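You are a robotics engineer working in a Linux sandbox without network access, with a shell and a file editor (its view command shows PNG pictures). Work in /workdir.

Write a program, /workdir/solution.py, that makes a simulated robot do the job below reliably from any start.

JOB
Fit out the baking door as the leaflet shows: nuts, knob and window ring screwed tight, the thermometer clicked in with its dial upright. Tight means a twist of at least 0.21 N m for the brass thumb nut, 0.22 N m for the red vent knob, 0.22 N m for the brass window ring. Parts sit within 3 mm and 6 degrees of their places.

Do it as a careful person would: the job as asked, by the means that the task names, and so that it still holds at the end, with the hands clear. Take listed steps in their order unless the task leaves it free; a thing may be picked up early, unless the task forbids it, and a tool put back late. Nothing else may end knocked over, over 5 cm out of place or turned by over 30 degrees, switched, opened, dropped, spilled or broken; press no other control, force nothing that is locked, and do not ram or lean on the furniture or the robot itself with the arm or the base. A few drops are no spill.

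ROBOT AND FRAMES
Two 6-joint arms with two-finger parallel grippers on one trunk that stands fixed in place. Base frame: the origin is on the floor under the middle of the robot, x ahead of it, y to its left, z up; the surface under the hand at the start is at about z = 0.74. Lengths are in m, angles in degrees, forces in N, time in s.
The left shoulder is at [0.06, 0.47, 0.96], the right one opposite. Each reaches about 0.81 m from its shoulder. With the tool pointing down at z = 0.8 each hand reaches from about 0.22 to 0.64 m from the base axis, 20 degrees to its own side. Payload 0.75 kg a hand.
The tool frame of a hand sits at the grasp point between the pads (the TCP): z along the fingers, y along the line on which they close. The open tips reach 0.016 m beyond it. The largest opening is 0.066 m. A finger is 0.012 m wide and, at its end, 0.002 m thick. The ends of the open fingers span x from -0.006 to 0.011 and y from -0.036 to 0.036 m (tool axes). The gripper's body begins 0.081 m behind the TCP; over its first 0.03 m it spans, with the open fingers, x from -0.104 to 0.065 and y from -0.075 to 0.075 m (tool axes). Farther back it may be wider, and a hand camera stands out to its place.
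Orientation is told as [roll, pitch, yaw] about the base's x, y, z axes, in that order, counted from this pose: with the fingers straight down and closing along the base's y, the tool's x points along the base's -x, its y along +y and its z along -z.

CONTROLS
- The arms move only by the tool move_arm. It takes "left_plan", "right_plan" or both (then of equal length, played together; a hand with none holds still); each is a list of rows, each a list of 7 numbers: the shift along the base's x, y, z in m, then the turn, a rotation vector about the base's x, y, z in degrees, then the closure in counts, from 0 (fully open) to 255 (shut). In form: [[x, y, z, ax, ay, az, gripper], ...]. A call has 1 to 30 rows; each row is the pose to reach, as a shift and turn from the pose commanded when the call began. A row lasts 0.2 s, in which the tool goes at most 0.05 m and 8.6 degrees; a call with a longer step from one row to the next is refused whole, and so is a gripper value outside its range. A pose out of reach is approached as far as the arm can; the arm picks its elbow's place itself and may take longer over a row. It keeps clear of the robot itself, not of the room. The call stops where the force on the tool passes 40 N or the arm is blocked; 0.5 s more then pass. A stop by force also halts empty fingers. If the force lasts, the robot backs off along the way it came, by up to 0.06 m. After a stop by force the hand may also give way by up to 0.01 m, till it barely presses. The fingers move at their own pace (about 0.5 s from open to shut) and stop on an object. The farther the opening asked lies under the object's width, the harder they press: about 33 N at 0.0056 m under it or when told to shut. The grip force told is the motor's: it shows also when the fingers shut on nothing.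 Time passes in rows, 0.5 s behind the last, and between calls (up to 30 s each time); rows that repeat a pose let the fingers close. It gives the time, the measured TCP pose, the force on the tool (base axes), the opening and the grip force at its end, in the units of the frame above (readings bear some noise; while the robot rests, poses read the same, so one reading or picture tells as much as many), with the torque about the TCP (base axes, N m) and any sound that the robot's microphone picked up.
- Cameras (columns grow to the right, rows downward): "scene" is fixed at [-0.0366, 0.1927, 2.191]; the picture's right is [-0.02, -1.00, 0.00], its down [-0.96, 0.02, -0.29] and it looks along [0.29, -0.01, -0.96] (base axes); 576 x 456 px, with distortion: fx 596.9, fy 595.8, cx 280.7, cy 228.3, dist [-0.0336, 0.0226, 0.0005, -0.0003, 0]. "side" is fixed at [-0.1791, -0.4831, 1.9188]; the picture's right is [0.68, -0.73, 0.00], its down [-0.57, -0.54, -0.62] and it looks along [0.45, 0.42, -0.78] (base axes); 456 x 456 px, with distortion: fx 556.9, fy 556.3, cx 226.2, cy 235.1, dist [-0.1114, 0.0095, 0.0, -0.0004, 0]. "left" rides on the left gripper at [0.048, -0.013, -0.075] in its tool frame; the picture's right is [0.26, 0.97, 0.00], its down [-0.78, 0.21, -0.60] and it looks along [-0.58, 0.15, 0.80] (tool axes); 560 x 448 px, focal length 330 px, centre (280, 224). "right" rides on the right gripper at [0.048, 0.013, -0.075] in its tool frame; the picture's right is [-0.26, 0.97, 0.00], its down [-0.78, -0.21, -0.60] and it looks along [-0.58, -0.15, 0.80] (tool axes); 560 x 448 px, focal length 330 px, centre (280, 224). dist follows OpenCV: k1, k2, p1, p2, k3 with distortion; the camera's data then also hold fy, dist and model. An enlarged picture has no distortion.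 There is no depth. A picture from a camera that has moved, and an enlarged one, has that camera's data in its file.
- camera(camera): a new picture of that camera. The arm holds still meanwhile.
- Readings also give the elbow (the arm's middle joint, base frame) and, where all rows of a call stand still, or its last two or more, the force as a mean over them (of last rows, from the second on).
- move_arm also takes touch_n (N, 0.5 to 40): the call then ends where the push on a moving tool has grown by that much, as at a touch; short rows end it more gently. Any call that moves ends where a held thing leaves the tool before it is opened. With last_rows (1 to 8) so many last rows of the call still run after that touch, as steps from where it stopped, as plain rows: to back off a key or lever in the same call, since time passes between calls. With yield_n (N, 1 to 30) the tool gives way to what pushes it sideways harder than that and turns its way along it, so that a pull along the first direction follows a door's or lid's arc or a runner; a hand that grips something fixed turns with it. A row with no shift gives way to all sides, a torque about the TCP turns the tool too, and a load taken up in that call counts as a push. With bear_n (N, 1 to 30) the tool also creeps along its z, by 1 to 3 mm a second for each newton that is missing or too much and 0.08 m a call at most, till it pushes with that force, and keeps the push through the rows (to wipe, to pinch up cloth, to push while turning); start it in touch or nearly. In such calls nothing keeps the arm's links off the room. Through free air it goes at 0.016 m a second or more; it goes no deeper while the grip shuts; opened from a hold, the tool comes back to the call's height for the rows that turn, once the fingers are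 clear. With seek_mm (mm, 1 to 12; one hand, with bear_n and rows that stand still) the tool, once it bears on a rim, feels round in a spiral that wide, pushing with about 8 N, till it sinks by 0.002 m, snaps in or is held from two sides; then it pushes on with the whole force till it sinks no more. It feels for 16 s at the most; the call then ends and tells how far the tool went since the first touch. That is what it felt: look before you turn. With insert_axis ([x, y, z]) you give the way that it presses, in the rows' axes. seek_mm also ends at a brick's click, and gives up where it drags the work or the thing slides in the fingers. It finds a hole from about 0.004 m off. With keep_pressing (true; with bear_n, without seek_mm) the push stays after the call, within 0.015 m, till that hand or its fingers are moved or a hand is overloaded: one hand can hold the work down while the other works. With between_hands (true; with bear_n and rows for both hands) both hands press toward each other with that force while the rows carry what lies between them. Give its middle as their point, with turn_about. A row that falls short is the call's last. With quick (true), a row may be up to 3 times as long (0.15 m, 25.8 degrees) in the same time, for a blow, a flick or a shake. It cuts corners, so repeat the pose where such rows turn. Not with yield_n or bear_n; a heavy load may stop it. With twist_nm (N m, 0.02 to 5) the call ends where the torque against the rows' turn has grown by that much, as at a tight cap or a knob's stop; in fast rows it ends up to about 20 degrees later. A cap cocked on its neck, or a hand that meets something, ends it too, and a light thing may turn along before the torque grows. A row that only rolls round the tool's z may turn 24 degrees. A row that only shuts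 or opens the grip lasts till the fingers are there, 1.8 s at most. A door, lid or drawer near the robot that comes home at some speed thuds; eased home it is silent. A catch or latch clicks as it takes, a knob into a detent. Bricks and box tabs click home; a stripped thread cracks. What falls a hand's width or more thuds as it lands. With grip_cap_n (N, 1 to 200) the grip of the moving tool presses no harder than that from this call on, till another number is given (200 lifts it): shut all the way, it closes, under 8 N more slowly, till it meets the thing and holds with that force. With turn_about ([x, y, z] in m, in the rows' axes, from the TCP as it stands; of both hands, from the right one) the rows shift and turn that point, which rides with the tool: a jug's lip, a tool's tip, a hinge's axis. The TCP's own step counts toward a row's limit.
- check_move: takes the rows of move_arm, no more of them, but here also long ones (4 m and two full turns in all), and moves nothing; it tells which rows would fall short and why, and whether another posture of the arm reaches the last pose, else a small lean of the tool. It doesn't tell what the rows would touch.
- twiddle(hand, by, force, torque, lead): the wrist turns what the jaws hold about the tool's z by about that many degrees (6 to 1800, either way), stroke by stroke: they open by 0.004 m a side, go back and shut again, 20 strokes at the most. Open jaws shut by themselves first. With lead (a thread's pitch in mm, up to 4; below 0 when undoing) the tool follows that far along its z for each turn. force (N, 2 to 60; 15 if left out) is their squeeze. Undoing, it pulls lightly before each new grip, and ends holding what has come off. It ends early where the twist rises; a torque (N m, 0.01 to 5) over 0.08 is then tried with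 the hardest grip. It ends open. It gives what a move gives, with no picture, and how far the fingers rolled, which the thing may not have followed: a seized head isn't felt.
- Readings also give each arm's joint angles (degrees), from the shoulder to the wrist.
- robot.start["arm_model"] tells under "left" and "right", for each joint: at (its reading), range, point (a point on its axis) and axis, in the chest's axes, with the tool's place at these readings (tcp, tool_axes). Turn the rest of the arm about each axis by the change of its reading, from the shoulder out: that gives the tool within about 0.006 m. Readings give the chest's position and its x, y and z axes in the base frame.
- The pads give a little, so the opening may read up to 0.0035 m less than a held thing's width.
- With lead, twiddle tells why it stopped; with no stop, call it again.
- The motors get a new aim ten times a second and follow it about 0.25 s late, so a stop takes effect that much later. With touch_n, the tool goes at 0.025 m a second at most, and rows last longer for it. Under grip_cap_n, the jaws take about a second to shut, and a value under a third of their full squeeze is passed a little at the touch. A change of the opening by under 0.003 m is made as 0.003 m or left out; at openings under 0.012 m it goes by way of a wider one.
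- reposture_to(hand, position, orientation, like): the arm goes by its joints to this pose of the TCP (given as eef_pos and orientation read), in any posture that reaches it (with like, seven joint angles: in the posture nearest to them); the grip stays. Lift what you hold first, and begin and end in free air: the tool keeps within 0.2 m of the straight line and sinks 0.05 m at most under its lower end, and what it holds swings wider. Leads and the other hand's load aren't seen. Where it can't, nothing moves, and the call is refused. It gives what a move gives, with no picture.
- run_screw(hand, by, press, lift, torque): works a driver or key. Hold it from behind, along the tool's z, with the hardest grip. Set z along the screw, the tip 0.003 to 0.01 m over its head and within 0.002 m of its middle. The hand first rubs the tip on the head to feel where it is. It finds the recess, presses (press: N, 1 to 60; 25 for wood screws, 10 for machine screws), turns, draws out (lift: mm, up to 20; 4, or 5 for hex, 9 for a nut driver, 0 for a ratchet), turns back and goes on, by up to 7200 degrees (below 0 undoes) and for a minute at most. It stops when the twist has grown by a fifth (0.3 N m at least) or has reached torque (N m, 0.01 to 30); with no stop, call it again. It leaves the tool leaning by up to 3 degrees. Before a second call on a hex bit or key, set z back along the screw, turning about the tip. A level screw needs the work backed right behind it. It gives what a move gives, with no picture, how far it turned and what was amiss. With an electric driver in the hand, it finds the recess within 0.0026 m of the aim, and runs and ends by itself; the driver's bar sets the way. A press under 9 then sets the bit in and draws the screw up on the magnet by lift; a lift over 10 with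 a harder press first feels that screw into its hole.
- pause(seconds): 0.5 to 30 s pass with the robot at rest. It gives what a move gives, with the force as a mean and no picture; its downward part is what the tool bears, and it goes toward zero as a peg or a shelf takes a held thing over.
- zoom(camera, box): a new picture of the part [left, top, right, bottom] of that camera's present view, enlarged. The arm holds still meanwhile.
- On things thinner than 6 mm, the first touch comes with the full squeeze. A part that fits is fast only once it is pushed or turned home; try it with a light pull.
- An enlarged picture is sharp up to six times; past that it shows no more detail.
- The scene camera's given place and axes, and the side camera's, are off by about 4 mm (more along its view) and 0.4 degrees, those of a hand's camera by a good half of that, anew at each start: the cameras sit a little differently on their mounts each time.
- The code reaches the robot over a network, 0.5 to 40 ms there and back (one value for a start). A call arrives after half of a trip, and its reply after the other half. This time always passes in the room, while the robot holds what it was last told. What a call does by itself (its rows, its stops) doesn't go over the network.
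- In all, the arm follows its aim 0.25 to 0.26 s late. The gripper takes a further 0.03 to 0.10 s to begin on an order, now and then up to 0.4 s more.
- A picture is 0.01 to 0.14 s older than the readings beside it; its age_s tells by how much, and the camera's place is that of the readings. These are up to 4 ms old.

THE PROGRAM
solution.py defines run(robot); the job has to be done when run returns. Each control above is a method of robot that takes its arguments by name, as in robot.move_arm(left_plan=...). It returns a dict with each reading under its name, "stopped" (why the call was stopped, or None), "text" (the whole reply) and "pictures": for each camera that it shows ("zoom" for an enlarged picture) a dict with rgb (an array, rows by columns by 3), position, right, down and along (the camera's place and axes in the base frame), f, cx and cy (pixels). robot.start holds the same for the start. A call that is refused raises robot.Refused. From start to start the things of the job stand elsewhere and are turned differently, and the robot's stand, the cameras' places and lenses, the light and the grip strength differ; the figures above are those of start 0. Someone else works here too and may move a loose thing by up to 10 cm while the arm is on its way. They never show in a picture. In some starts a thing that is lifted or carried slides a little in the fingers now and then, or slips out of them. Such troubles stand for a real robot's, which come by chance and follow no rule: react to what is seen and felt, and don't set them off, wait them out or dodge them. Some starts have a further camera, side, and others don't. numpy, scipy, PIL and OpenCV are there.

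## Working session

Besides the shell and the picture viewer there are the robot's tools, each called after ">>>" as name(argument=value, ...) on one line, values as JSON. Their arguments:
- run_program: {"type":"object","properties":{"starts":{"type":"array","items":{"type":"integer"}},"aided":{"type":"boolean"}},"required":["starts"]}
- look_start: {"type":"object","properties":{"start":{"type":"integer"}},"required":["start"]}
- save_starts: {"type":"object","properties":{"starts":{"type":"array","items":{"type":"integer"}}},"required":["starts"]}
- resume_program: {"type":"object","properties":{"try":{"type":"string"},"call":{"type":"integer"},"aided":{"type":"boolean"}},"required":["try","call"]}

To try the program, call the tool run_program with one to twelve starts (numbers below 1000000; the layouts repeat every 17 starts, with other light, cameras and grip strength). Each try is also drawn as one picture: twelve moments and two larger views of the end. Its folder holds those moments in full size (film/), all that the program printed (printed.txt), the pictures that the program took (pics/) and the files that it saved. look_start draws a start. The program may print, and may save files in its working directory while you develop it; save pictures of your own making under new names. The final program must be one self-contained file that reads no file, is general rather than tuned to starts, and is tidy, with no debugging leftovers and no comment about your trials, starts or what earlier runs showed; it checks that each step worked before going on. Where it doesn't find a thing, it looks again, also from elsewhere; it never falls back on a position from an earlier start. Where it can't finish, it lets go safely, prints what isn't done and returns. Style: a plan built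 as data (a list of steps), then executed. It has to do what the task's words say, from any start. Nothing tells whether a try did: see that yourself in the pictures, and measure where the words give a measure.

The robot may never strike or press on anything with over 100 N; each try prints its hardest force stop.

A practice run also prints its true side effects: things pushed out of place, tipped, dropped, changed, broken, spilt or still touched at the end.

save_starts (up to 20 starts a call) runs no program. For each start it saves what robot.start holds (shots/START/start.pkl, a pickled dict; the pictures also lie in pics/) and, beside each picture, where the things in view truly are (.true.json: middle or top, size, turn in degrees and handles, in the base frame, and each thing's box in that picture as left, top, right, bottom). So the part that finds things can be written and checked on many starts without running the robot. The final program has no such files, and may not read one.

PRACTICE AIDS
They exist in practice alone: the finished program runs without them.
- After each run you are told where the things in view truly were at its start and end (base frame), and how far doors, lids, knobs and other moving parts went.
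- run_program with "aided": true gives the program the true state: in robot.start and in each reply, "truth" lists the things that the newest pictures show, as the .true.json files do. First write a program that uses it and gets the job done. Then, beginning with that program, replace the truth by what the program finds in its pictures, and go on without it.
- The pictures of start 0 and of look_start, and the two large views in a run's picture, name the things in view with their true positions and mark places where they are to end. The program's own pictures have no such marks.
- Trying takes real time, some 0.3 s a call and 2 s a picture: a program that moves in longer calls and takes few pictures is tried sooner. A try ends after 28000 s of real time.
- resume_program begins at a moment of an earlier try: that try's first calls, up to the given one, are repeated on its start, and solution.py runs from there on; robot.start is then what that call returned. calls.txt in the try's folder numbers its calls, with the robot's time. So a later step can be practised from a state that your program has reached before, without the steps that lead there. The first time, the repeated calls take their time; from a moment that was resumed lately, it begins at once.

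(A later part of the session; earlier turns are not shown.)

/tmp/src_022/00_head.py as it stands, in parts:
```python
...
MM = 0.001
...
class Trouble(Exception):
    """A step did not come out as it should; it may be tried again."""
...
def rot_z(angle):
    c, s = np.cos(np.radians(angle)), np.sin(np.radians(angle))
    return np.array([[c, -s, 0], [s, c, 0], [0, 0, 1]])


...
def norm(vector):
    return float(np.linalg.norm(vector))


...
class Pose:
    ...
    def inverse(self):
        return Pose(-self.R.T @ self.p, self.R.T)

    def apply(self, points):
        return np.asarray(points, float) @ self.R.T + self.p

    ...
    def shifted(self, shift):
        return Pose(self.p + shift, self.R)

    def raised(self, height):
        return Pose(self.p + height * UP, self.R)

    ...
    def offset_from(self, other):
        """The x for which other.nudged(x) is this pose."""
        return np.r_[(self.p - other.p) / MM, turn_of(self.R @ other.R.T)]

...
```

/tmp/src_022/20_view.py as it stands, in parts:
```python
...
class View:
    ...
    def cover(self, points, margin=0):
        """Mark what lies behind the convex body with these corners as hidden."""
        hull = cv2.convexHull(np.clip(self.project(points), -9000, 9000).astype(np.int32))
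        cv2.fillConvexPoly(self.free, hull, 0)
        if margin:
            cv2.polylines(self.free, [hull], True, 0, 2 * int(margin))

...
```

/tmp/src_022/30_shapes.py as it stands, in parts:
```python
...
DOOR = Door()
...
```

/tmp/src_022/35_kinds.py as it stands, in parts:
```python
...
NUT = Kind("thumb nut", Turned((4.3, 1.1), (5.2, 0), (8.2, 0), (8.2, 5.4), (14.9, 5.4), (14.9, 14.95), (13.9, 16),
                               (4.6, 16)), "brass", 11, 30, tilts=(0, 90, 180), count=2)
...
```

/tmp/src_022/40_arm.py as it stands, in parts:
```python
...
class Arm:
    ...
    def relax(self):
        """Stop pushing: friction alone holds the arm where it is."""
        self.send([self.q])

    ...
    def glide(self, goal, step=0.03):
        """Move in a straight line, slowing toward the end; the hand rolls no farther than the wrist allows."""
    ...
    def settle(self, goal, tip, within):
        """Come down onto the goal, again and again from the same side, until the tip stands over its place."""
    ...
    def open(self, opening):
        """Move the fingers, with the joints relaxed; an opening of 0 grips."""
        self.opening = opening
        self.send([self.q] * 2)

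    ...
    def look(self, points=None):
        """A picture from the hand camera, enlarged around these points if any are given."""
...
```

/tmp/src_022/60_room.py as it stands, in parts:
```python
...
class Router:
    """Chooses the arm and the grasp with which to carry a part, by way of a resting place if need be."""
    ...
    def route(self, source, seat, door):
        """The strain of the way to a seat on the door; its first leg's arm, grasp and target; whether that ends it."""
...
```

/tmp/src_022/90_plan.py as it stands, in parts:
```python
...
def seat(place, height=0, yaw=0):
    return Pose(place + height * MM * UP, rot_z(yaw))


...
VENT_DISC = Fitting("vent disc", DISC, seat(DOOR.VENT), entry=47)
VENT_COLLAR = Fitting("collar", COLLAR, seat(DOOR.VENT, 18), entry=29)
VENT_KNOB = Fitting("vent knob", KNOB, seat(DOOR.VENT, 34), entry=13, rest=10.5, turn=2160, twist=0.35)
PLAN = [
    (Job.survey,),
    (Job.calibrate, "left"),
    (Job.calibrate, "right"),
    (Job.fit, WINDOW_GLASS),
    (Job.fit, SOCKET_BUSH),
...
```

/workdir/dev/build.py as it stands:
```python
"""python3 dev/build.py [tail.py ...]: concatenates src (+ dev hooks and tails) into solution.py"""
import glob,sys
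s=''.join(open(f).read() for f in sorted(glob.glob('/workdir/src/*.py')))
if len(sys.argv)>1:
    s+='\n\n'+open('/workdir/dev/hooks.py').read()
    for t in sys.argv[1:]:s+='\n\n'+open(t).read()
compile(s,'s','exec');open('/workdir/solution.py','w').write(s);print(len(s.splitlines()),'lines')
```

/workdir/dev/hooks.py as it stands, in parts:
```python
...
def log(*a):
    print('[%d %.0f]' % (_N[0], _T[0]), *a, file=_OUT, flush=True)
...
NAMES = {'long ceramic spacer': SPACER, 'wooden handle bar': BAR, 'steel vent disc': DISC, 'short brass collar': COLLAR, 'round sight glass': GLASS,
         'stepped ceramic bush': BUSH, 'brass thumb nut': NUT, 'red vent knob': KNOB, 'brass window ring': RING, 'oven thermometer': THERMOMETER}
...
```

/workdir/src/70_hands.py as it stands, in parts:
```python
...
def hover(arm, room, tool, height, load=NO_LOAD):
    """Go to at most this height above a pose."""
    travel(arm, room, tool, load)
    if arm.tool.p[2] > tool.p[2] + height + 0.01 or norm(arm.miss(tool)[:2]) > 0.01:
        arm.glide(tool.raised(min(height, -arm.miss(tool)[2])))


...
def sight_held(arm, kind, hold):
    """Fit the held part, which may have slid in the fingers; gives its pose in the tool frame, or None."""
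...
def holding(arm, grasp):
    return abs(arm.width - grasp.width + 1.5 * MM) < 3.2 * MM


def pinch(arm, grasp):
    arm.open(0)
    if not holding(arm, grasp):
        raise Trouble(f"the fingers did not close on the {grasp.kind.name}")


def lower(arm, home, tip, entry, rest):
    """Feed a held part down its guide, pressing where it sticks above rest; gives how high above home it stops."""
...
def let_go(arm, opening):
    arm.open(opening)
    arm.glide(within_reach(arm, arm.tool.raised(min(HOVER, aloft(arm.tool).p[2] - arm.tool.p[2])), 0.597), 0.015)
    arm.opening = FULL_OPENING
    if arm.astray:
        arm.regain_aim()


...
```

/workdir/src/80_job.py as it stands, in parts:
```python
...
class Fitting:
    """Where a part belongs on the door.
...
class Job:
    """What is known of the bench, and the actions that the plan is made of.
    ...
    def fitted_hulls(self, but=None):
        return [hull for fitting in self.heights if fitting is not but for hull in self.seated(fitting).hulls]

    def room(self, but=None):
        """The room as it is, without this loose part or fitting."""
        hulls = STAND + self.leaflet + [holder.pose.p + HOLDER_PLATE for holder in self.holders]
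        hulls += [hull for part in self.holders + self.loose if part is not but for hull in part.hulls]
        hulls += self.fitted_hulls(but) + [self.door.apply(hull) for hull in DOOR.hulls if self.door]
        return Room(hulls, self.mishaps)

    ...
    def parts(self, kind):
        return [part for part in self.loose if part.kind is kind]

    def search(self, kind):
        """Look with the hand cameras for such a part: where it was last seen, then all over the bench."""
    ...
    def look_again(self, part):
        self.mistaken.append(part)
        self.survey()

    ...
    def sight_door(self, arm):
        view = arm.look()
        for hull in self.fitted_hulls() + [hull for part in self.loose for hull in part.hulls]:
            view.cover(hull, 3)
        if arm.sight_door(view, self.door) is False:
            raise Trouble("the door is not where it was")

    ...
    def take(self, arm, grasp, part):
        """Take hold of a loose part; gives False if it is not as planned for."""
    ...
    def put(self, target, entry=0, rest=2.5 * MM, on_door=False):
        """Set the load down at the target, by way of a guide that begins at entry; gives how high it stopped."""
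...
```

```bash
cd /workdir; cat > dev/t6.py <<'E'
CAP = 3000
import random as _rnd
def _truth(job, kind, target):
    T = [t for t in _LAST.get('truth') or [] if NAMES.get(t['name']) is kind]
    if not T: return None
    t = min(T, key=lambda t: norm(np.array(t['centre']) - target.p))
    return np.r_[(np.array(t['centre']) - target.p) * 1e3 - [0, 0, kind.shape.height / 2 * 1e3], t['tilt']]
def trials(job, fitting):
    kind = fitting.kind; rnd = _rnd.Random(int(abs(job.door.p[1]) * 1e7))
    for _ in range(6):
        if not job.parts(kind): job.search(kind)
        routes = [(Router(job.arms, job.room(part), kind).route(part.pose, fitting.seat, job.door), part) for part in job.parts(kind)]
        (cost, *leg), part = min(routes, key=lambda route: route[0][0])
        if cost == np.inf: job.look_again(part); continue
        arm, grasp, target, last = leg
        if not job.take(arm, grasp, part): continue
        if last: break
        job.put(target)
    load = job.load; entry, rest = fitting.entry * MM, fitting.rest * MM
    hover(arm, job.room(load.part), (target @ load.hold.inverse()).raised(entry), 0.02, load.points)
    for k in range(30):
        if not holding(arm, load.grasp): raise Trouble('slipped')
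        load.hold = sight_held(arm, kind, load.hold) or load.hold
        job.sight_door(arm)
        r, a = rnd.uniform(0.5, 3.6), rnd.uniform(0, 360)
        off = rot_z(a) @ [r * MM, 0, 0]
        home, tip = target.shifted(off) @ load.hold.inverse(), load.hold.p
        arm.settle(home.raised(entry + 4 * MM), tip, 0.45 * MM)
        n0 = _N[0]; height = lower(arm, home, tip, entry, rest); n1 = _N[0] - n0
        felt = (arm.tool.apply(tip) - target.p) * 1e3
        mode = rnd.choice('AB')
        if mode == 'B' or height >= rest: arm.relax()
        hold = sight_held(arm, kind, load.hold); t1 = _truth(job, kind, target)
        view = arm.look()
        for hull in job.fitted_hulls(): view.cover(hull, 3)
        sd = arm.sight_door(view, job.door)
        pose = arm.tool @ (hold or load.hold)
        seen = np.r_[(pose.p - target.p) * 1e3, pose.tilt]
        slid = (hold.offset_from(load.hold) if hold else np.zeros(6))
        t2 = None
        if height < rest + (0.7 * MM if k > 3 else 0):
            arm.open(load.grasp.opening); arm.look(); t2 = _truth(job, kind, target)
        log('TRIAL', kind.name, 'lean', load.grasp.lean, 'off', arm.tool.R.T @ off * 1e3, 'r %.1f' % r, 'calls', n1, 'felt', felt, mode, 'seen', seen, hold is not None, sd, 'slid', slid, 'truth', t1, 'after', t2)
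        if height < rest + (0.7 * MM if k > 3 else 0):
            if t2 is None or norm(t2[:2]) > 2.5 or t2[3] > 8:
                job.load = None; let_go(arm, load.grasp.opening); raise Trouble('FELL')
            tool = load.grasp.tool(target.raised(8 * MM))
            arm.glide(tool.raised(4 * MM)); arm.glide(tool); pinch(arm, load.grasp)
            hold = arm.tool.inverse() @ target.raised(8 * MM)
            load.hold = hold.shifted(hold.apply(load.grasp.middle) * [0, -1, 0])
        arm.glide((target @ load.hold.inverse()).raised(entry + 0.015), 0.01)
def plan_for(robot):
    nut = Fitting("vent nut", NUT, seat(DOOR.VENT, 34), entry=13, rest=10.5)
    return PLAN[:3] + [(Job.fit, VENT_DISC), (Job.fit, VENT_COLLAR), (trials, VENT_KNOB), (trials, nut), (trials, nut)]
E
grep -n "class Grasp" -A42 src/60_room.py; python3 dev/build.py dev/t6.py; python3 -c "import solution"; rm -f dev.txt
```

```text
72:class Grasp:
73-    """A way to hold a kind of part: the hand faces yaw in the part's frame and leans from its axis.
74-
75-    With a roll of 90 degrees it pinches a lying part by its ends, the thermometer by the faces of its dial.
76-    A deep grasp has the part farther up the fingers; a narrow one opens less.
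77-    """
78-    kind: Kind
79-    yaw: float
80-    lean: float
81-    roll: float = 0
82-    deep: bool = False
83-    narrow: bool = False
84-
85-    def tool(self, pose):
86-        axes = tool_axes(self.yaw, self.lean) @ rot_z(self.roll)
87-        depth = 30 if self.roll and self.kind.width > 50 else 9 if self.deep or self.kind is THERMOMETER else 13
88-        return pose @ Pose(self.middle - MM * axes @ [2.5 if self.lean else 0, 0, depth], axes)
89-
90-    @property
91-    def middle(self):
92-        """The point of the part's axis that lies midway between the fingers."""
93-        if self.roll and self.kind is not THERMOMETER:
94-            return self.width / 2 * UP
95-        return (self.kind.pinch - 1.5 * (abs(self.lean) > 110)) * MM * UP
96-
97-    @property
98-    def width(self):
99-        if self.roll:
100-            return 15 * MM if self.kind is THERMOMETER else self.kind.shape.height
101-        return self.kind.width * MM
102-
103-    @property
104-    def opening(self):
105-        return min(self.width + 14 * MM, FULL_OPENING) - NARROWER * self.narrow
106-
107-
108-NO_LOAD = np.zeros((0, 3))
109-HAND_CORNERS = np.vstack(Hand.jaws(FULL_OPENING) + Hand.BODY)
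110-
111-
112-def aloft(tool, load=NO_LOAD):
113-    """The tool's pose straight above this one at which hand and load clear everything on the door."""
114-    lowest = tool.apply(np.vstack([HAND_CORNERS, load]))[:, 2].min()
2263 lines
```

>>> run_program(starts=[4028,68,96,80,58,63,69,70,72,77,79,82], aided=true)

```text
start 4028: the program ran to its end; ended at 824 s after 534 calls; force stops 2, the hardest at 48 N; side effects: door nut0 is still touched; picture: runs/024_start4028/film.png
truly, at the start (base frame, m): long ceramic spacer middle [0.37, 0.57, 0.758], turned -92.0 degrees; long ceramic spacer middle [0.468, 0.443, 0.758], turned 4.0 degrees; wooden handle bar middle [0.593, 0.426, 0.751], turned -82.0 degrees; steel vent disc middle [0.314, -0.18, 0.749], turned 23.0 degrees; short brass collar middle [0.249, -0.312, 0.748], turned 14.0 degrees; round sight glass middle [0.424, -0.169, 0.746], turned -158.0 degrees; stepped ceramic bush middle [0.454, -0.236, 0.754], turned 75.0 degrees; brass thumb nut middle [0.46, 0.37, 0.748], turned -39.0 degrees; brass thumb nut middle [0.388, 0.344, 0.748], turned 56.0 degrees; red vent knob middle [0.616, -0.237, 0.75], turned -154.0 degrees; brass window ring middle [0.415, -0.356, 0.752], turned -125.0 degrees; oven thermometer middle [0.364, 0.413, 0.767], turned -9.0 degrees; baking door middle [0.395, 0.09, 0.791], turned -90.0 degrees; leaflet middle [0.751, 0.179, 0.873], turned -93.0 degrees
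truly, at the end (base frame, m): long ceramic spacer middle [0.37, 0.57, 0.758], turned -92.0 degrees; long ceramic spacer middle [0.468, 0.443, 0.758], turned 4.0 degrees; wooden handle bar middle [0.593, 0.426, 0.751], turned -82.0 degrees; steel vent disc middle [0.295, 0.09, 0.781], turned 91.0 degrees; short brass collar middle [0.295, 0.091, 0.798], turned -98.0 degrees; round sight glass middle [0.424, -0.169, 0.746], turned -158.0 degrees; stepped ceramic bush middle [0.454, -0.236, 0.754], turned 75.0 degrees; brass thumb nut middle [0.298, 0.088, 0.843], turned 1.0 degrees; brass thumb nut middle [0.374, 0.296, 0.748], turned -80.0 degrees; red vent knob middle [0.295, 0.09, 0.824], turned -115.0 degrees; brass window ring middle [0.415, -0.356, 0.752], turned -125.0 degrees; oven thermometer middle [0.364, 0.413, 0.767], turned -9.0 degrees; baking door middle [0.395, 0.09, 0.791], turned -90.0 degrees; red sealing ring middle [0.35, -0.98, 0.755], turned -90.0 degrees
534 calls 3008 s ['trials vent knob: FELL', 'trials vent knob: no vent knob is to be seen', 'trials vent knob: no vent knob is to be seen', 'trials vent nut: the left arm stopped in row 7 (left hand): the for', 'trials vent nut: the left arm stopped in row 6 (left hand): the hel', 'trials vent nut: the left arm stopped in row 7 (left hand): the for', 'trials vent nut: the left arm stopped in row 5 (left hand): the hel', 'CAP in trials vent nut']

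start 68: the program ran to its end; ended at 817 s after 525 calls; force stops 5, the hardest at 54 N; side effects: none; picture: runs/024_start68/film.png
truly, at the start (base frame, m): long ceramic spacer middle [0.608, 0.334, 0.758], turned 108.0 degrees; long ceramic spacer middle [0.339, 0.422, 0.758], turned -89.0 degrees; wooden handle bar middle [0.468, 0.562, 0.751], turned -90.0 degrees; steel vent disc middle [0.297, -0.085, 0.749], turned -71.0 degrees; short brass collar middle [0.409, -0.129, 0.748], turned -66.0 degrees; round sight glass middle [0.608, 0.2, 0.746], turned 107.0 degrees; stepped ceramic bush middle [0.367, -0.202, 0.754], turned -124.0 degrees; brass thumb nut middle [0.274, 0.436, 0.748], turned 132.0 degrees; brass thumb nut middle [0.563, 0.534, 0.748], turned 62.0 degrees; red vent knob middle [0.586, -0.221, 0.75], turned 122.0 degrees; brass window ring middle [0.438, -0.053, 0.752], turned 103.0 degrees; oven thermometer middle [0.332, 0.56, 0.756], turned 158.0 degrees; baking door middle [0.395, 0.19, 0.791], turned -90.0 degrees
truly, at the end (base frame, m): long ceramic spacer middle [0.608, 0.334, 0.758], turned 108.0 degrees; long ceramic spacer middle [0.339, 0.422, 0.758], turned -89.0 degrees; wooden handle bar middle [0.468, 0.562, 0.751], turned -90.0 degrees; steel vent disc middle [0.295, 0.189, 0.781], turned -90.0 degrees; short brass collar middle [0.295, 0.19, 0.798], turned 39.0 degrees; round sight glass middle [0.608, 0.2, 0.746], turned 107.0 degrees; stepped ceramic bush middle [0.367, -0.202, 0.754], turned -124.0 degrees; brass thumb nut middle [0.274, 0.436, 0.748], turned 132.0 degrees; brass thumb nut middle [0.644, 0.526, 0.748], turned 60.0 degrees; red vent knob middle [0.295, 0.19, 0.824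], turned -156.0 degrees; brass window ring middle [0.438, -0.053, 0.752], turned 103.0 degrees; oven thermometer middle [0.332, 0.56, 0.756], turned 158.0 degrees; red sealing ring middle [0.35, -0.88, 0.755], turned -90.0 degrees
525 calls 2750 s ['trials vent knob: FELL', 'trials vent knob: no vent knob is to be seen', 'trials vent knob: no vent knob is to be seen', 'trials vent nut: the left arm stopped in row 5 (left hand): the hel', 'trials vent nut: the left arm stopped in row 7 (left hand): the for', 'trials vent nut: the left arm stopped in row 7 (left hand): the for', 'trials vent nut: the left arm stopped in row 7 (left hand): the for', 'trials vent nut: the left arm stopped in row 6 (left hand): the for', 'trials vent nut: the left arm stopped in row 7 (left hand): the for']

start 96: the program ran to its end; ended at 722 s after 541 calls; force stops 0; side effects: door nut0 is still touched; door nut1 is still touched; picture: runs/024_start96/film.png
truly, at the start (base frame, m): long ceramic spacer middle [0.59, 0.315, 0.758], turned 167.0 degrees; long ceramic spacer middle [0.39, 0.555, 0.758], turned -75.0 degrees; wooden handle bar middle [0.652, 0.467, 0.751], turned -44.0 degrees; steel vent disc middle [0.499, -0.379, 0.749], turned 4.0 degrees; short brass collar middle [0.332, -0.236, 0.748], turned -123.0 degrees; round sight glass middle [0.444, -0.151, 0.746], turned -131.0 degrees; stepped ceramic bush middle [0.661, -0.16, 0.754], turned 170.0 degrees; brass thumb nut middle [0.521, 0.381, 0.748], turned -132.0 degrees; brass thumb nut middle [0.397, 0.38, 0.748], turned 59.0 degrees; red vent knob middle [0.553, -0.165, 0.75], turned -2.0 degrees; brass window ring middle [0.615, -0.405, 0.752], turned -112.0 degrees; oven thermometer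 middle [0.46, 0.485, 0.778], turned -90.0 degrees; baking door middle [0.495, 0.09, 0.791], turned -90.0 degrees
truly, at the end (base frame, m): long ceramic spacer middle [0.59, 0.315, 0.758], turned 167.0 degrees; long ceramic spacer middle [0.39, 0.555, 0.758], turned -75.0 degrees; wooden handle bar middle [0.652, 0.467, 0.751], turned -44.0 degrees; steel vent disc middle [0.395, 0.09, 0.781], turned 90.0 degrees; short brass collar middle [0.395, 0.089, 0.798], turned 1.0 degrees; round sight glass middle [0.444, -0.151, 0.746], turned -131.0 degrees; stepped ceramic bush middle [0.661, -0.16, 0.754], turned 170.0 degrees; brass thumb nut middle [0.396, 0.089, 0.831], turned 179.0 degrees; brass thumb nut middle [0.395, 0.089, 0.814], turned 99.0 degrees; red vent knob middle [0.359, 0.044, 0.784], turned -106.0 degrees; brass window ring middle [0.615, -0.405, 0.752], turned -112.0 degrees; oven thermometer middle [0.46, 0.485, 0.778], turned -90.0 degrees; baking door middle [0.495, 0.09, 0.791], turned -90.0 degrees
541 calls 3009 s ['trials vent knob: FELL', 'trials vent knob: no vent knob is to be seen', 'trials vent knob: no vent knob is to be seen', 'trials vent nut: the fingers did not close on the thumb nut', 'CAP in trials vent nut']

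start 80: the program ran to its end; ended at 743 s after 514 calls; force stops 10, the hardest at 47 N; side effects: none; picture: runs/024_start80/film.png
truly, at the start (base frame, m): long ceramic spacer middle [0.524, 0.333, 0.758], turned 46.0 degrees; long ceramic spacer middle [0.287, 0.603, 0.758], turned 157.0 degrees; wooden handle bar middle [0.466, 0.419, 0.751], turned 93.0 degrees; steel vent disc middle [0.296, -0.225, 0.749], turned -79.0 degrees; short brass collar middle [0.573, -0.159, 0.748], turned -29.0 degrees; round sight glass middle [0.249, -0.358, 0.746], turned -89.0 degrees; stepped ceramic bush middle [0.41, -0.37, 0.754], turned 56.0 degrees; brass thumb nut middle [0.351, 0.322, 0.748], turned 66.0 degrees; brass thumb nut middle [0.255, 0.312, 0.748], turned 88.0 degrees; red vent knob middle [0.467, -0.269, 0.75], turned 175.0 degrees; brass window ring middle [0.657, -0.092, 0.752], turned -59.0 degrees; oven thermometer middle [0.395, 0.511, 0.756], turned -48.0 degrees; baking door middle [0.395, 0.09, 0.791], turned -90.0 degrees
truly, at the end (base frame, m): long ceramic spacer middle [0.524, 0.333, 0.758], turned 46.0 degrees; long ceramic spacer middle [0.287, 0.603, 0.758], turned 157.0 degrees; wooden handle bar middle [0.466, 0.419, 0.751], turned 93.0 degrees; steel vent disc middle [0.295, 0.091, 0.781], turned -177.0 degrees; short brass collar middle [0.295, 0.091, 0.798], turned 16.0 degrees; round sight glass middle [0.249, -0.358, 0.746], turned -89.0 degrees; stepped ceramic bush middle [0.41, -0.37, 0.754], turned 56.0 degrees; brass thumb nut middle [0.351, 0.323, 0.748], turned 75.0 degrees; brass thumb nut middle [0.255, 0.312, 0.748], turned 88.0 degrees; red vent knob middle [0.295, 0.09, 0.824],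 turned -179.0 degrees; brass window ring middle [0.657, -0.092, 0.752], turned -59.0 degrees; oven thermometer middle [0.395, 0.511, 0.756], turned -48.0 degrees
514 calls 2629 s ['trials vent knob: FELL', 'trials vent knob: no vent knob is to be seen', 'trials vent knob: no vent knob is to be seen', 'trials vent nut: the left arm stopped in row 7 (left hand): the for', 'trials vent nut: the left arm stopped in row 7 (left hand): the for', 'trials vent nut: the left arm stopped in row 7 (left hand): the for', 'trials vent nut: the left arm stopped in row 7 (left hand): the for', 'trials vent nut: the left arm stopped in row 7 (left hand): the for', 'trials vent nut: the left arm stopped in row 7 (left hand): the for']

start 58: the program ran to its end; ended at 651 s after 567 calls; force stops 0; side effects: door nut0 is still touched; door knob is still touched; picture: runs/024_start58/film.png
truly, at the start (base frame, m): long ceramic spacer middle [0.247, 0.277, 0.758], turned 31.0 degrees; long ceramic spacer middle [0.393, 0.249, 0.758], turned -92.0 degrees; wooden handle bar middle [0.602, 0.335, 0.751], turned 168.0 degrees; steel vent disc middle [0.6, -0.323, 0.749], turned -100.0 degrees; short brass collar middle [0.23, -0.478, 0.748], turned -135.0 degrees; round sight glass middle [0.471, -0.308, 0.746], turned -123.0 degrees; stepped ceramic bush middle [0.62, -0.142, 0.754], turned 80.0 degrees; brass thumb nut middle [0.297, 0.239, 0.748], turned -164.0 degrees; brass thumb nut middle [0.544, 0.412, 0.748], turned -24.0 degrees; red vent knob middle [0.463, -0.469, 0.75], turned 68.0 degrees; brass window ring middle [0.375, -0.265, 0.752], turned 172.0 degrees; oven thermometer middle [0.382, 0.319, 0.767], turned 96.0 degrees; baking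 door middle [0.395, -0.01, 0.791], turned -90.0 degrees
truly, at the end (base frame, m): long ceramic spacer middle [0.247, 0.277, 0.758], turned 31.0 degrees; long ceramic spacer middle [0.393, 0.249, 0.758], turned -92.0 degrees; wooden handle bar middle [0.602, 0.335, 0.751], turned 168.0 degrees; steel vent disc middle [0.294, -0.01, 0.781], turned 0.0 degrees; short brass collar middle [0.295, -0.009, 0.798], turned -15.0 degrees; round sight glass middle [0.471, -0.308, 0.746], turned -123.0 degrees; stepped ceramic bush middle [0.62, -0.142, 0.754], turned 80.0 degrees; brass thumb nut middle [0.3, -0.018, 0.842], turned -180.0 degrees; brass thumb nut middle [0.544, 0.412, 0.748], turned -24.0 degrees; red vent knob middle [0.295, -0.01, 0.824], turned 50.0 degrees; brass window ring middle [0.375, -0.265, 0.752], turned 172.0 degrees; oven thermometer middle [0.382, 0.319, 0.767], turned 96.0 degrees; baking door middle [0.395, -0.01, 0.791], turned -90.0 degrees; red sealing ring middle [0.35, -1.08, 0.755], turned -90.0 degrees
567 calls 3002 s ['trials vent knob: FELL', 'trials vent knob: no vent knob is to be seen', 'trials vent knob: no vent knob is to be seen', 'CAP in trials vent nut']

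start 63: the program ran to its end; ended at 746 s after 526 calls; force stops 9, the hardest at 50 N; side effects: none; picture: runs/024_start63/film.png
truly, at the start (base frame, m): long ceramic spacer middle [0.524, 0.333, 0.758], turned 46.0 degrees; long ceramic spacer middle [0.287, 0.603, 0.758], turned 157.0 degrees; wooden handle bar middle [0.466, 0.419, 0.751], turned 93.0 degrees; steel vent disc middle [0.296, -0.225, 0.749], turned -79.0 degrees; short brass collar middle [0.573, -0.159, 0.748], turned -29.0 degrees; round sight glass middle [0.249, -0.358, 0.746], turned -89.0 degrees; stepped ceramic bush middle [0.41, -0.37, 0.754], turned 56.0 degrees; brass thumb nut middle [0.351, 0.322, 0.748], turned 66.0 degrees; brass thumb nut middle [0.255, 0.312, 0.748], turned 88.0 degrees; red vent knob middle [0.467, -0.269, 0.75], turned 175.0 degrees; brass window ring middle [0.657, -0.092, 0.752], turned -59.0 degrees; oven thermometer middle [0.395, 0.511, 0.756], turned -48.0 degrees; baking door middle [0.395, 0.09, 0.791], turned -90.0 degrees
truly, at the end (base frame, m): long ceramic spacer middle [0.524, 0.333, 0.758], turned 46.0 degrees; long ceramic spacer middle [0.287, 0.603, 0.758], turned 157.0 degrees; wooden handle bar middle [0.466, 0.419, 0.751], turned 93.0 degrees; steel vent disc middle [0.295, 0.09, 0.781], turned 180.0 degrees; short brass collar middle [0.295, 0.09, 0.798], turned 16.0 degrees; round sight glass middle [0.249, -0.358, 0.746], turned -89.0 degrees; stepped ceramic bush middle [0.41, -0.37, 0.754], turned 56.0 degrees; brass thumb nut middle [0.357, 0.321, 0.748], turned 59.0 degrees; brass thumb nut middle [0.255, 0.312, 0.748], turned 88.0 degrees; red vent knob middle [0.295, 0.09, 0.824], turned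 -144.0 degrees; brass window ring middle [0.657, -0.092, 0.752], turned -59.0 degrees; oven thermometer middle [0.395, 0.511, 0.756], turned -48.0 degrees; red sealing ring middle [0.35, -0.98, 0.755], turned -90.0 degrees
526 calls 2602 s ['trials vent knob: FELL', 'trials vent knob: no vent knob is to be seen', 'trials vent knob: no vent knob is to be seen', 'trials vent nut: the left arm stopped in row 7 (left hand): the for', 'trials vent nut: the left arm stopped in row 7 (left hand): the for', 'trials vent nut: the left arm stopped in row 7 (left hand): the for', 'trials vent nut: the left arm stopped in row 7 (left hand): the for', 'trials vent nut: the left arm stopped in row 7 (left hand): the for', 'trials vent nut: the left arm stopped in row 7 (left hand): the for']

start 69: the program ran to its end; ended at 752 s after 519 calls; force stops 10, the hardest at 55 N; side effects: none; picture: runs/024_start69/film.png
truly, at the start (base frame, m): long ceramic spacer middle [0.606, 0.132, 0.758], turned 67.0 degrees; long ceramic spacer middle [0.261, 0.433, 0.758], turned -8.0 degrees; wooden handle bar middle [0.293, 0.626, 0.751], turned 88.0 degrees; steel vent disc middle [0.333, -0.091, 0.749], turned 98.0 degrees; short brass collar middle [0.238, -0.078, 0.748], turned -43.0 degrees; round sight glass middle [0.602, -0.035, 0.746], turned -69.0 degrees; stepped ceramic bush middle [0.503, -0.067, 0.754], turned 64.0 degrees; brass thumb nut middle [0.344, 0.45, 0.748], turned -171.0 degrees; brass thumb nut middle [0.395, 0.522, 0.748], turned 132.0 degrees; red vent knob middle [0.337, -0.295, 0.75], turned -106.0 degrees; brass window ring middle [0.426, -0.19, 0.752], turned 7.0 degrees; oven thermometer middle [0.41, 0.666, 0.767],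 turned 82.0 degrees; baking door middle [0.395, 0.19, 0.791], turned -90.0 degrees
truly, at the end (base frame, m): long ceramic spacer middle [0.606, 0.132, 0.758], turned 67.0 degrees; long ceramic spacer middle [0.261, 0.433, 0.758], turned -8.0 degrees; wooden handle bar middle [0.293, 0.626, 0.751], turned 88.0 degrees; steel vent disc middle [0.295, 0.19, 0.781], turned -180.0 degrees; short brass collar middle [0.296, 0.19, 0.798], turned 91.0 degrees; round sight glass middle [0.602, -0.035, 0.746], turned -69.0 degrees; stepped ceramic bush middle [0.503, -0.067, 0.754], turned 64.0 degrees; brass thumb nut middle [0.353, 0.471, 0.748], turned -165.0 degrees; brass thumb nut middle [0.395, 0.522, 0.748], turned 132.0 degrees; red vent knob middle [0.295, 0.19, 0.824], turned 46.0 degrees; brass window ring middle [0.426, -0.19, 0.752], turned 7.0 degrees; oven thermometer middle [0.41, 0.666, 0.767], turned 82.0 degrees; red sealing ring middle [0.35, -0.88, 0.755], turned -90.0 degrees
519 calls 2640 s ['trials vent knob: FELL', 'trials vent knob: no vent knob is to be seen', 'trials vent knob: no vent knob is to be seen', 'trials vent nut: the left arm stopped in row 7 (left hand): the for', 'trials vent nut: the left arm stopped in row 7 (left hand): the for', 'trials vent nut: the left arm stopped in row 7 (left hand): the for', 'trials vent nut: the left arm stopped in row 7 (left hand): the for', 'trials vent nut: the left arm stopped in row 7 (left hand): the for', 'trials vent nut: the left arm stopped in row 7 (left hand): the for']

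start 70: the program ran to its end; ended at 777 s after 555 calls; force stops 6, the hardest at 46 N; side effects: none; picture: runs/024_start70/film.png
truly, at the start (base frame, m): long ceramic spacer middle [0.238, 0.305, 0.758], turned -58.0 degrees; long ceramic spacer middle [0.272, 0.477, 0.758], turned 20.0 degrees; wooden handle bar middle [0.532, 0.283, 0.751], turned 13.0 degrees; steel vent disc middle [0.326, -0.281, 0.749], turned 71.0 degrees; short brass collar middle [0.474, -0.384, 0.748], turned 152.0 degrees; round sight glass middle [0.579, -0.417, 0.746], turned 169.0 degrees; stepped ceramic bush middle [0.367, -0.414, 0.754], turned 152.0 degrees; brass thumb nut middle [0.419, 0.485, 0.748], turned 54.0 degrees; brass thumb nut middle [0.374, 0.294, 0.748], turned 63.0 degrees; red vent knob middle [0.616, -0.114, 0.75], turned 154.0 degrees; brass window ring middle [0.455, -0.218, 0.752], turned 83.0 degrees; oven thermometer middle [0.453, 0.382, 0.767], turned -139.0 degrees; baking door middle [0.395, 0.04, 0.791], turned -90.0 degrees
truly, at the end (base frame, m): long ceramic spacer middle [0.238, 0.305, 0.758], turned -58.0 degrees; long ceramic spacer middle [0.272, 0.477, 0.758], turned 20.0 degrees; wooden handle bar middle [0.532, 0.283, 0.751], turned 13.0 degrees; steel vent disc middle [0.295, 0.04, 0.781], turned -179.0 degrees; short brass collar middle [0.295, 0.041, 0.798], turned -149.0 degrees; round sight glass middle [0.579, -0.417, 0.746], turned 169.0 degrees; stepped ceramic bush middle [0.367, -0.414, 0.754], turned 152.0 degrees; brass thumb nut middle [0.423, 0.485, 0.748], turned 45.0 degrees; brass thumb nut middle [0.381, 0.293, 0.748], turned 74.0 degrees; red vent knob middle [0.295, 0.04, 0.824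], turned 73.0 degrees; brass window ring middle [0.455, -0.218, 0.752], turned 83.0 degrees; oven thermometer middle [0.453, 0.382, 0.767], turned -139.0 degrees
555 calls 2860 s ['fit vent disc: the right arm stopped in row 5 (right hand): the h', 'trials vent knob: FELL', 'trials vent knob: no vent knob is to be seen', 'trials vent knob: no vent knob is to be seen', 'trials vent nut: the left arm stopped in row 2 (left hand): the for', 'trials vent nut: the left arm stopped in row 7 (left hand): the for', 'trials vent nut: the left arm stopped in row 7 (left hand): the for', 'trials vent nut: the left arm stopped in row 7 (left hand): the for', 'trials vent nut: the left arm stopped in row 7 (left hand): the for', 'trials vent nut: the left arm stopped in row 7 (left hand): the for']

start 72: the program ran to its end; ended at 773 s after 535 calls; force stops 6, the hardest at 50 N; side effects: none; picture: runs/024_start72/film.png
truly, at the start (base frame, m): long ceramic spacer middle [0.264, 0.317, 0.758], turned 8.0 degrees; long ceramic spacer middle [0.381, 0.543, 0.758], turned -41.0 degrees; wooden handle bar middle [0.56, 0.434, 0.751], turned -8.0 degrees; steel vent disc middle [0.436, -0.198, 0.749], turned 84.0 degrees; short brass collar middle [0.622, -0.01, 0.748], turned 140.0 degrees; round sight glass middle [0.602, -0.163, 0.746], turned 109.0 degrees; stepped ceramic bush middle [0.412, -0.311, 0.754], turned 137.0 degrees; brass thumb nut middle [0.6, 0.364, 0.748], turned -139.0 degrees; brass thumb nut middle [0.235, 0.561, 0.748], turned 145.0 degrees; red vent knob middle [0.646, -0.306, 0.75], turned -147.0 degrees; brass window ring middle [0.607, 0.069, 0.752], turned -87.0 degrees; oven thermometer middle [0.451, 0.343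, 0.767], turned -65.0 degrees; baking door middle [0.395, 0.09, 0.791], turned -90.0 degrees
truly, at the end (base frame, m): long ceramic spacer middle [0.264, 0.317, 0.758], turned 8.0 degrees; long ceramic spacer middle [0.381, 0.543, 0.758], turned -41.0 degrees; wooden handle bar middle [0.56, 0.434, 0.751], turned -8.0 degrees; steel vent disc middle [0.295, 0.09, 0.781], turned 90.0 degrees; short brass collar middle [0.295, 0.09, 0.798], turned -175.0 degrees; round sight glass middle [0.602, -0.163, 0.746], turned 109.0 degrees; stepped ceramic bush middle [0.412, -0.311, 0.754], turned 137.0 degrees; brass thumb nut middle [0.617, 0.362, 0.748], turned -147.0 degrees; brass thumb nut middle [0.235, 0.561, 0.748], turned 145.0 degrees; red vent knob middle [0.295, 0.09, 0.824], turned -88.0 degrees; brass window ring middle [0.607, 0.069, 0.752], turned -87.0 degrees; oven thermometer middle [0.451, 0.343, 0.767], turned -65.0 degrees; red sealing ring middle [0.35, -0.98, 0.755], turned -90.0 degrees
535 calls 2658 s ['trials vent knob: FELL', 'trials vent knob: no vent knob is to be seen', 'trials vent knob: no vent knob is to be seen', 'trials vent nut: the left arm stopped in row 7 (left hand): the for', 'trials vent nut: the left arm stopped in row 7 (left hand): the for', 'trials vent nut: the left arm stopped in row 7 (left hand): the for', 'trials vent nut: the left arm stopped in row 7 (left hand): the for', 'trials vent nut: the left arm stopped in row 2 (left hand): the for', 'trials vent nut: the left arm stopped in row 7 (left hand): the for']

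start 77: the program ran to its end; ended at 710 s after 481 calls; force stops 8, the hardest at 50 N; side effects: none; picture: runs/024_start77/film.png
truly, at the start (base frame, m): long ceramic spacer middle [0.329, 0.343, 0.758], turned 154.0 degrees; long ceramic spacer middle [0.55, 0.341, 0.758], turned 158.0 degrees; wooden handle bar middle [0.635, 0.438, 0.751], turned -101.0 degrees; steel vent disc middle [0.355, -0.197, 0.749], turned 29.0 degrees; short brass collar middle [0.585, -0.207, 0.748], turned -59.0 degrees; round sight glass middle [0.39, -0.337, 0.746], turned -176.0 degrees; stepped ceramic bush middle [0.594, -0.399, 0.754], turned -18.0 degrees; brass thumb nut middle [0.265, 0.41, 0.748], turned -165.0 degrees; brass thumb nut middle [0.263, 0.356, 0.748], turned 158.0 degrees; red vent knob middle [0.601, -0.342, 0.75], turned -112.0 degrees; brass window ring middle [0.507, -0.176, 0.752], turned -147.0 degrees; oven thermometer middle [0.412, 0.352, 0.767], turned 70.0 degrees; baking door middle [0.395, 0.09, 0.791], turned -90.0 degrees; leaflet middle [0.774, 0.014, 0.873], turned -89.0 degrees
truly, at the end (base frame, m): long ceramic spacer middle [0.329, 0.343, 0.758], turned 154.0 degrees; long ceramic spacer middle [0.55, 0.341, 0.758], turned 158.0 degrees; wooden handle bar middle [0.635, 0.438, 0.751], turned -101.0 degrees; steel vent disc middle [0.296, 0.09, 0.781], turned 90.0 degrees; short brass collar middle [0.295, 0.09, 0.798], turned -14.0 degrees; round sight glass middle [0.39, -0.337, 0.746], turned -176.0 degrees; stepped ceramic bush middle [0.594, -0.399, 0.754], turned -18.0 degrees; brass thumb nut middle [0.265, 0.41, 0.748], turned -165.0 degrees; brass thumb nut middle [0.268, 0.357, 0.748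], turned 165.0 degrees; red vent knob middle [0.295, 0.09, 0.824], turned -93.0 degrees; brass window ring middle [0.507, -0.176, 0.752], turned -147.0 degrees; oven thermometer middle [0.412, 0.352, 0.767], turned 70.0 degrees; red sealing ring middle [0.35, -0.98, 0.755], turned -90.0 degrees
481 calls 2422 s ['fit vent disc: the fingers did not close on the vent disc', 'trials vent knob: FELL', 'trials vent knob: no vent knob is to be seen', 'trials vent knob: no vent knob is to be seen', 'trials vent nut: the left arm stopped in row 7 (left hand): the for', 'trials vent nut: the left arm stopped in row 2 (left hand): the for', 'trials vent nut: the left arm stopped in row 2 (left hand): the for', 'trials vent nut: the left arm stopped in row 7 (left hand): the for', 'trials vent nut: the left arm stopped in row 7 (left hand): the for', 'trials vent nut: the left arm stopped in row 7 (left hand): the for']

start 79: the program ran to its end; ended at 629 s after 545 calls; force stops 0; side effects: door nut1 is still touched; door knob is still touched; picture: runs/024_start79/film.png
truly, at the start (base frame, m): long ceramic spacer middle [0.59, 0.315, 0.758], turned 167.0 degrees; long ceramic spacer middle [0.39, 0.555, 0.758], turned -75.0 degrees; wooden handle bar middle [0.652, 0.467, 0.751], turned -44.0 degrees; steel vent disc middle [0.499, -0.379, 0.749], turned 4.0 degrees; short brass collar middle [0.332, -0.236, 0.748], turned -123.0 degrees; round sight glass middle [0.444, -0.151, 0.746], turned -131.0 degrees; stepped ceramic bush middle [0.661, -0.16, 0.754], turned 170.0 degrees; brass thumb nut middle [0.521, 0.381, 0.748], turned -132.0 degrees; brass thumb nut middle [0.397, 0.38, 0.748], turned 59.0 degrees; red vent knob middle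 [0.553, -0.165, 0.75], turned -2.0 degrees; brass window ring middle [0.615, -0.405, 0.752], turned -112.0 degrees; oven thermometer middle [0.46, 0.485, 0.778], turned -90.0 degrees; baking door middle [0.495, 0.09, 0.791], turned -90.0 degrees
truly, at the end (base frame, m): long ceramic spacer middle [0.59, 0.315, 0.758], turned 167.0 degrees; long ceramic spacer middle [0.39, 0.555, 0.758], turned -75.0 degrees; wooden handle bar middle [0.652, 0.467, 0.751], turned -44.0 degrees; steel vent disc middle [0.395, 0.09, 0.781], turned 0.0 degrees; short brass collar middle [0.395, 0.09, 0.798], turned -18.0 degrees; round sight glass middle [0.444, -0.151, 0.746], turned -131.0 degrees; stepped ceramic bush middle [0.661, -0.16, 0.754], turned 170.0 degrees; brass thumb nut middle [0.521, 0.381, 0.748], turned -132.0 degrees; brass thumb nut middle [0.399, 0.087, 0.843], turned 31.0 degrees; red vent knob middle [0.395, 0.09, 0.824], turned 22.0 degrees; brass window ring middle [0.615, -0.405, 0.752], turned -112.0 degrees; oven thermometer middle [0.46, 0.485, 0.778], turned -90.0 degrees; baking door middle [0.495, 0.09, 0.791], turned -90.0 degrees
545 calls 3006 s ['trials vent knob: FELL', 'trials vent knob: no vent knob is to be seen', 'trials vent knob: no vent knob is to be seen', 'CAP in trials vent nut']

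start 82: the program ran to its end; ended at 753 s after 540 calls; force stops 5, the hardest at 46 N; side effects: none; picture: runs/024_start82/film.png
truly, at the start (base frame, m): long ceramic spacer middle [0.278, 0.382, 0.758], turned 81.0 degrees; long ceramic spacer middle [0.423, 0.642, 0.758], turned -66.0 degrees; wooden handle bar middle [0.583, 0.405, 0.751], turned -11.0 degrees; steel vent disc middle [0.349, -0.122, 0.749], turned -83.0 degrees; short brass collar middle [0.482, -0.092, 0.748], turned 63.0 degrees; round sight glass middle [0.626, -0.248, 0.746], turned 134.0 degrees; stepped ceramic bush middle [0.46, -0.349, 0.754], turned -40.0 degrees; brass thumb nut middle [0.401, 0.372, 0.748], turned -158.0 degrees; brass thumb nut middle [0.419, 0.44, 0.748], turned -164.0 degrees; red vent knob middle [0.471, -0.217, 0.75], turned 116.0 degrees; brass window ring middle [0.588, -0.105, 0.752], turned -79.0 degrees; oven thermometer middle [0.34, 0.45, 0.767], turned 99.0 degrees; baking door middle [0.445, 0.14, 0.791], turned -90.0 degrees
truly, at the end (base frame, m): long ceramic spacer middle [0.278, 0.382, 0.758], turned 81.0 degrees; long ceramic spacer middle [0.423, 0.642, 0.758], turned -66.0 degrees; wooden handle bar middle [0.583, 0.405, 0.751], turned -11.0 degrees; steel vent disc middle [0.345, 0.141, 0.781], turned 180.0 degrees; round sight glass middle [0.626, -0.248, 0.746], turned 134.0 degrees; stepped ceramic bush middle [0.46, -0.349, 0.754], turned -40.0 degrees; brass thumb nut middle [0.406, 0.374, 0.748], turned -150.0 degrees; brass thumb nut middle [0.42, 0.472, 0.748], turned 122.0 degrees; red vent knob middle [0.345, 0.14, 0.824], turned 26.0 degrees; brass window ring middle [0.588, -0.105, 0.752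], turned -79.0 degrees; oven thermometer middle [0.34, 0.45, 0.767], turned 99.0 degrees; red sealing ring middle [0.4, -0.93, 0.755], turned -90.0 degrees
540 calls 2639 s ['fit collar: the right arm stopped in row 7 (right hand): the h', 'trials vent knob: FELL', 'trials vent knob: no vent knob is to be seen', 'trials vent knob: no vent knob is to be seen', 'trials vent nut: the left arm stopped in row 7 (left hand): the for', 'trials vent nut: the left arm stopped in row 7 (left hand): the for', 'trials vent nut: the left arm stopped in row 7 (left hand): the for', 'trials vent nut: the left arm stopped in row 7 (left hand): the hel', 'trials vent nut: the left arm stopped in row 7 (left hand): the for', 'trials vent nut: the left arm stopped in row 7 (left hand): the for']
```

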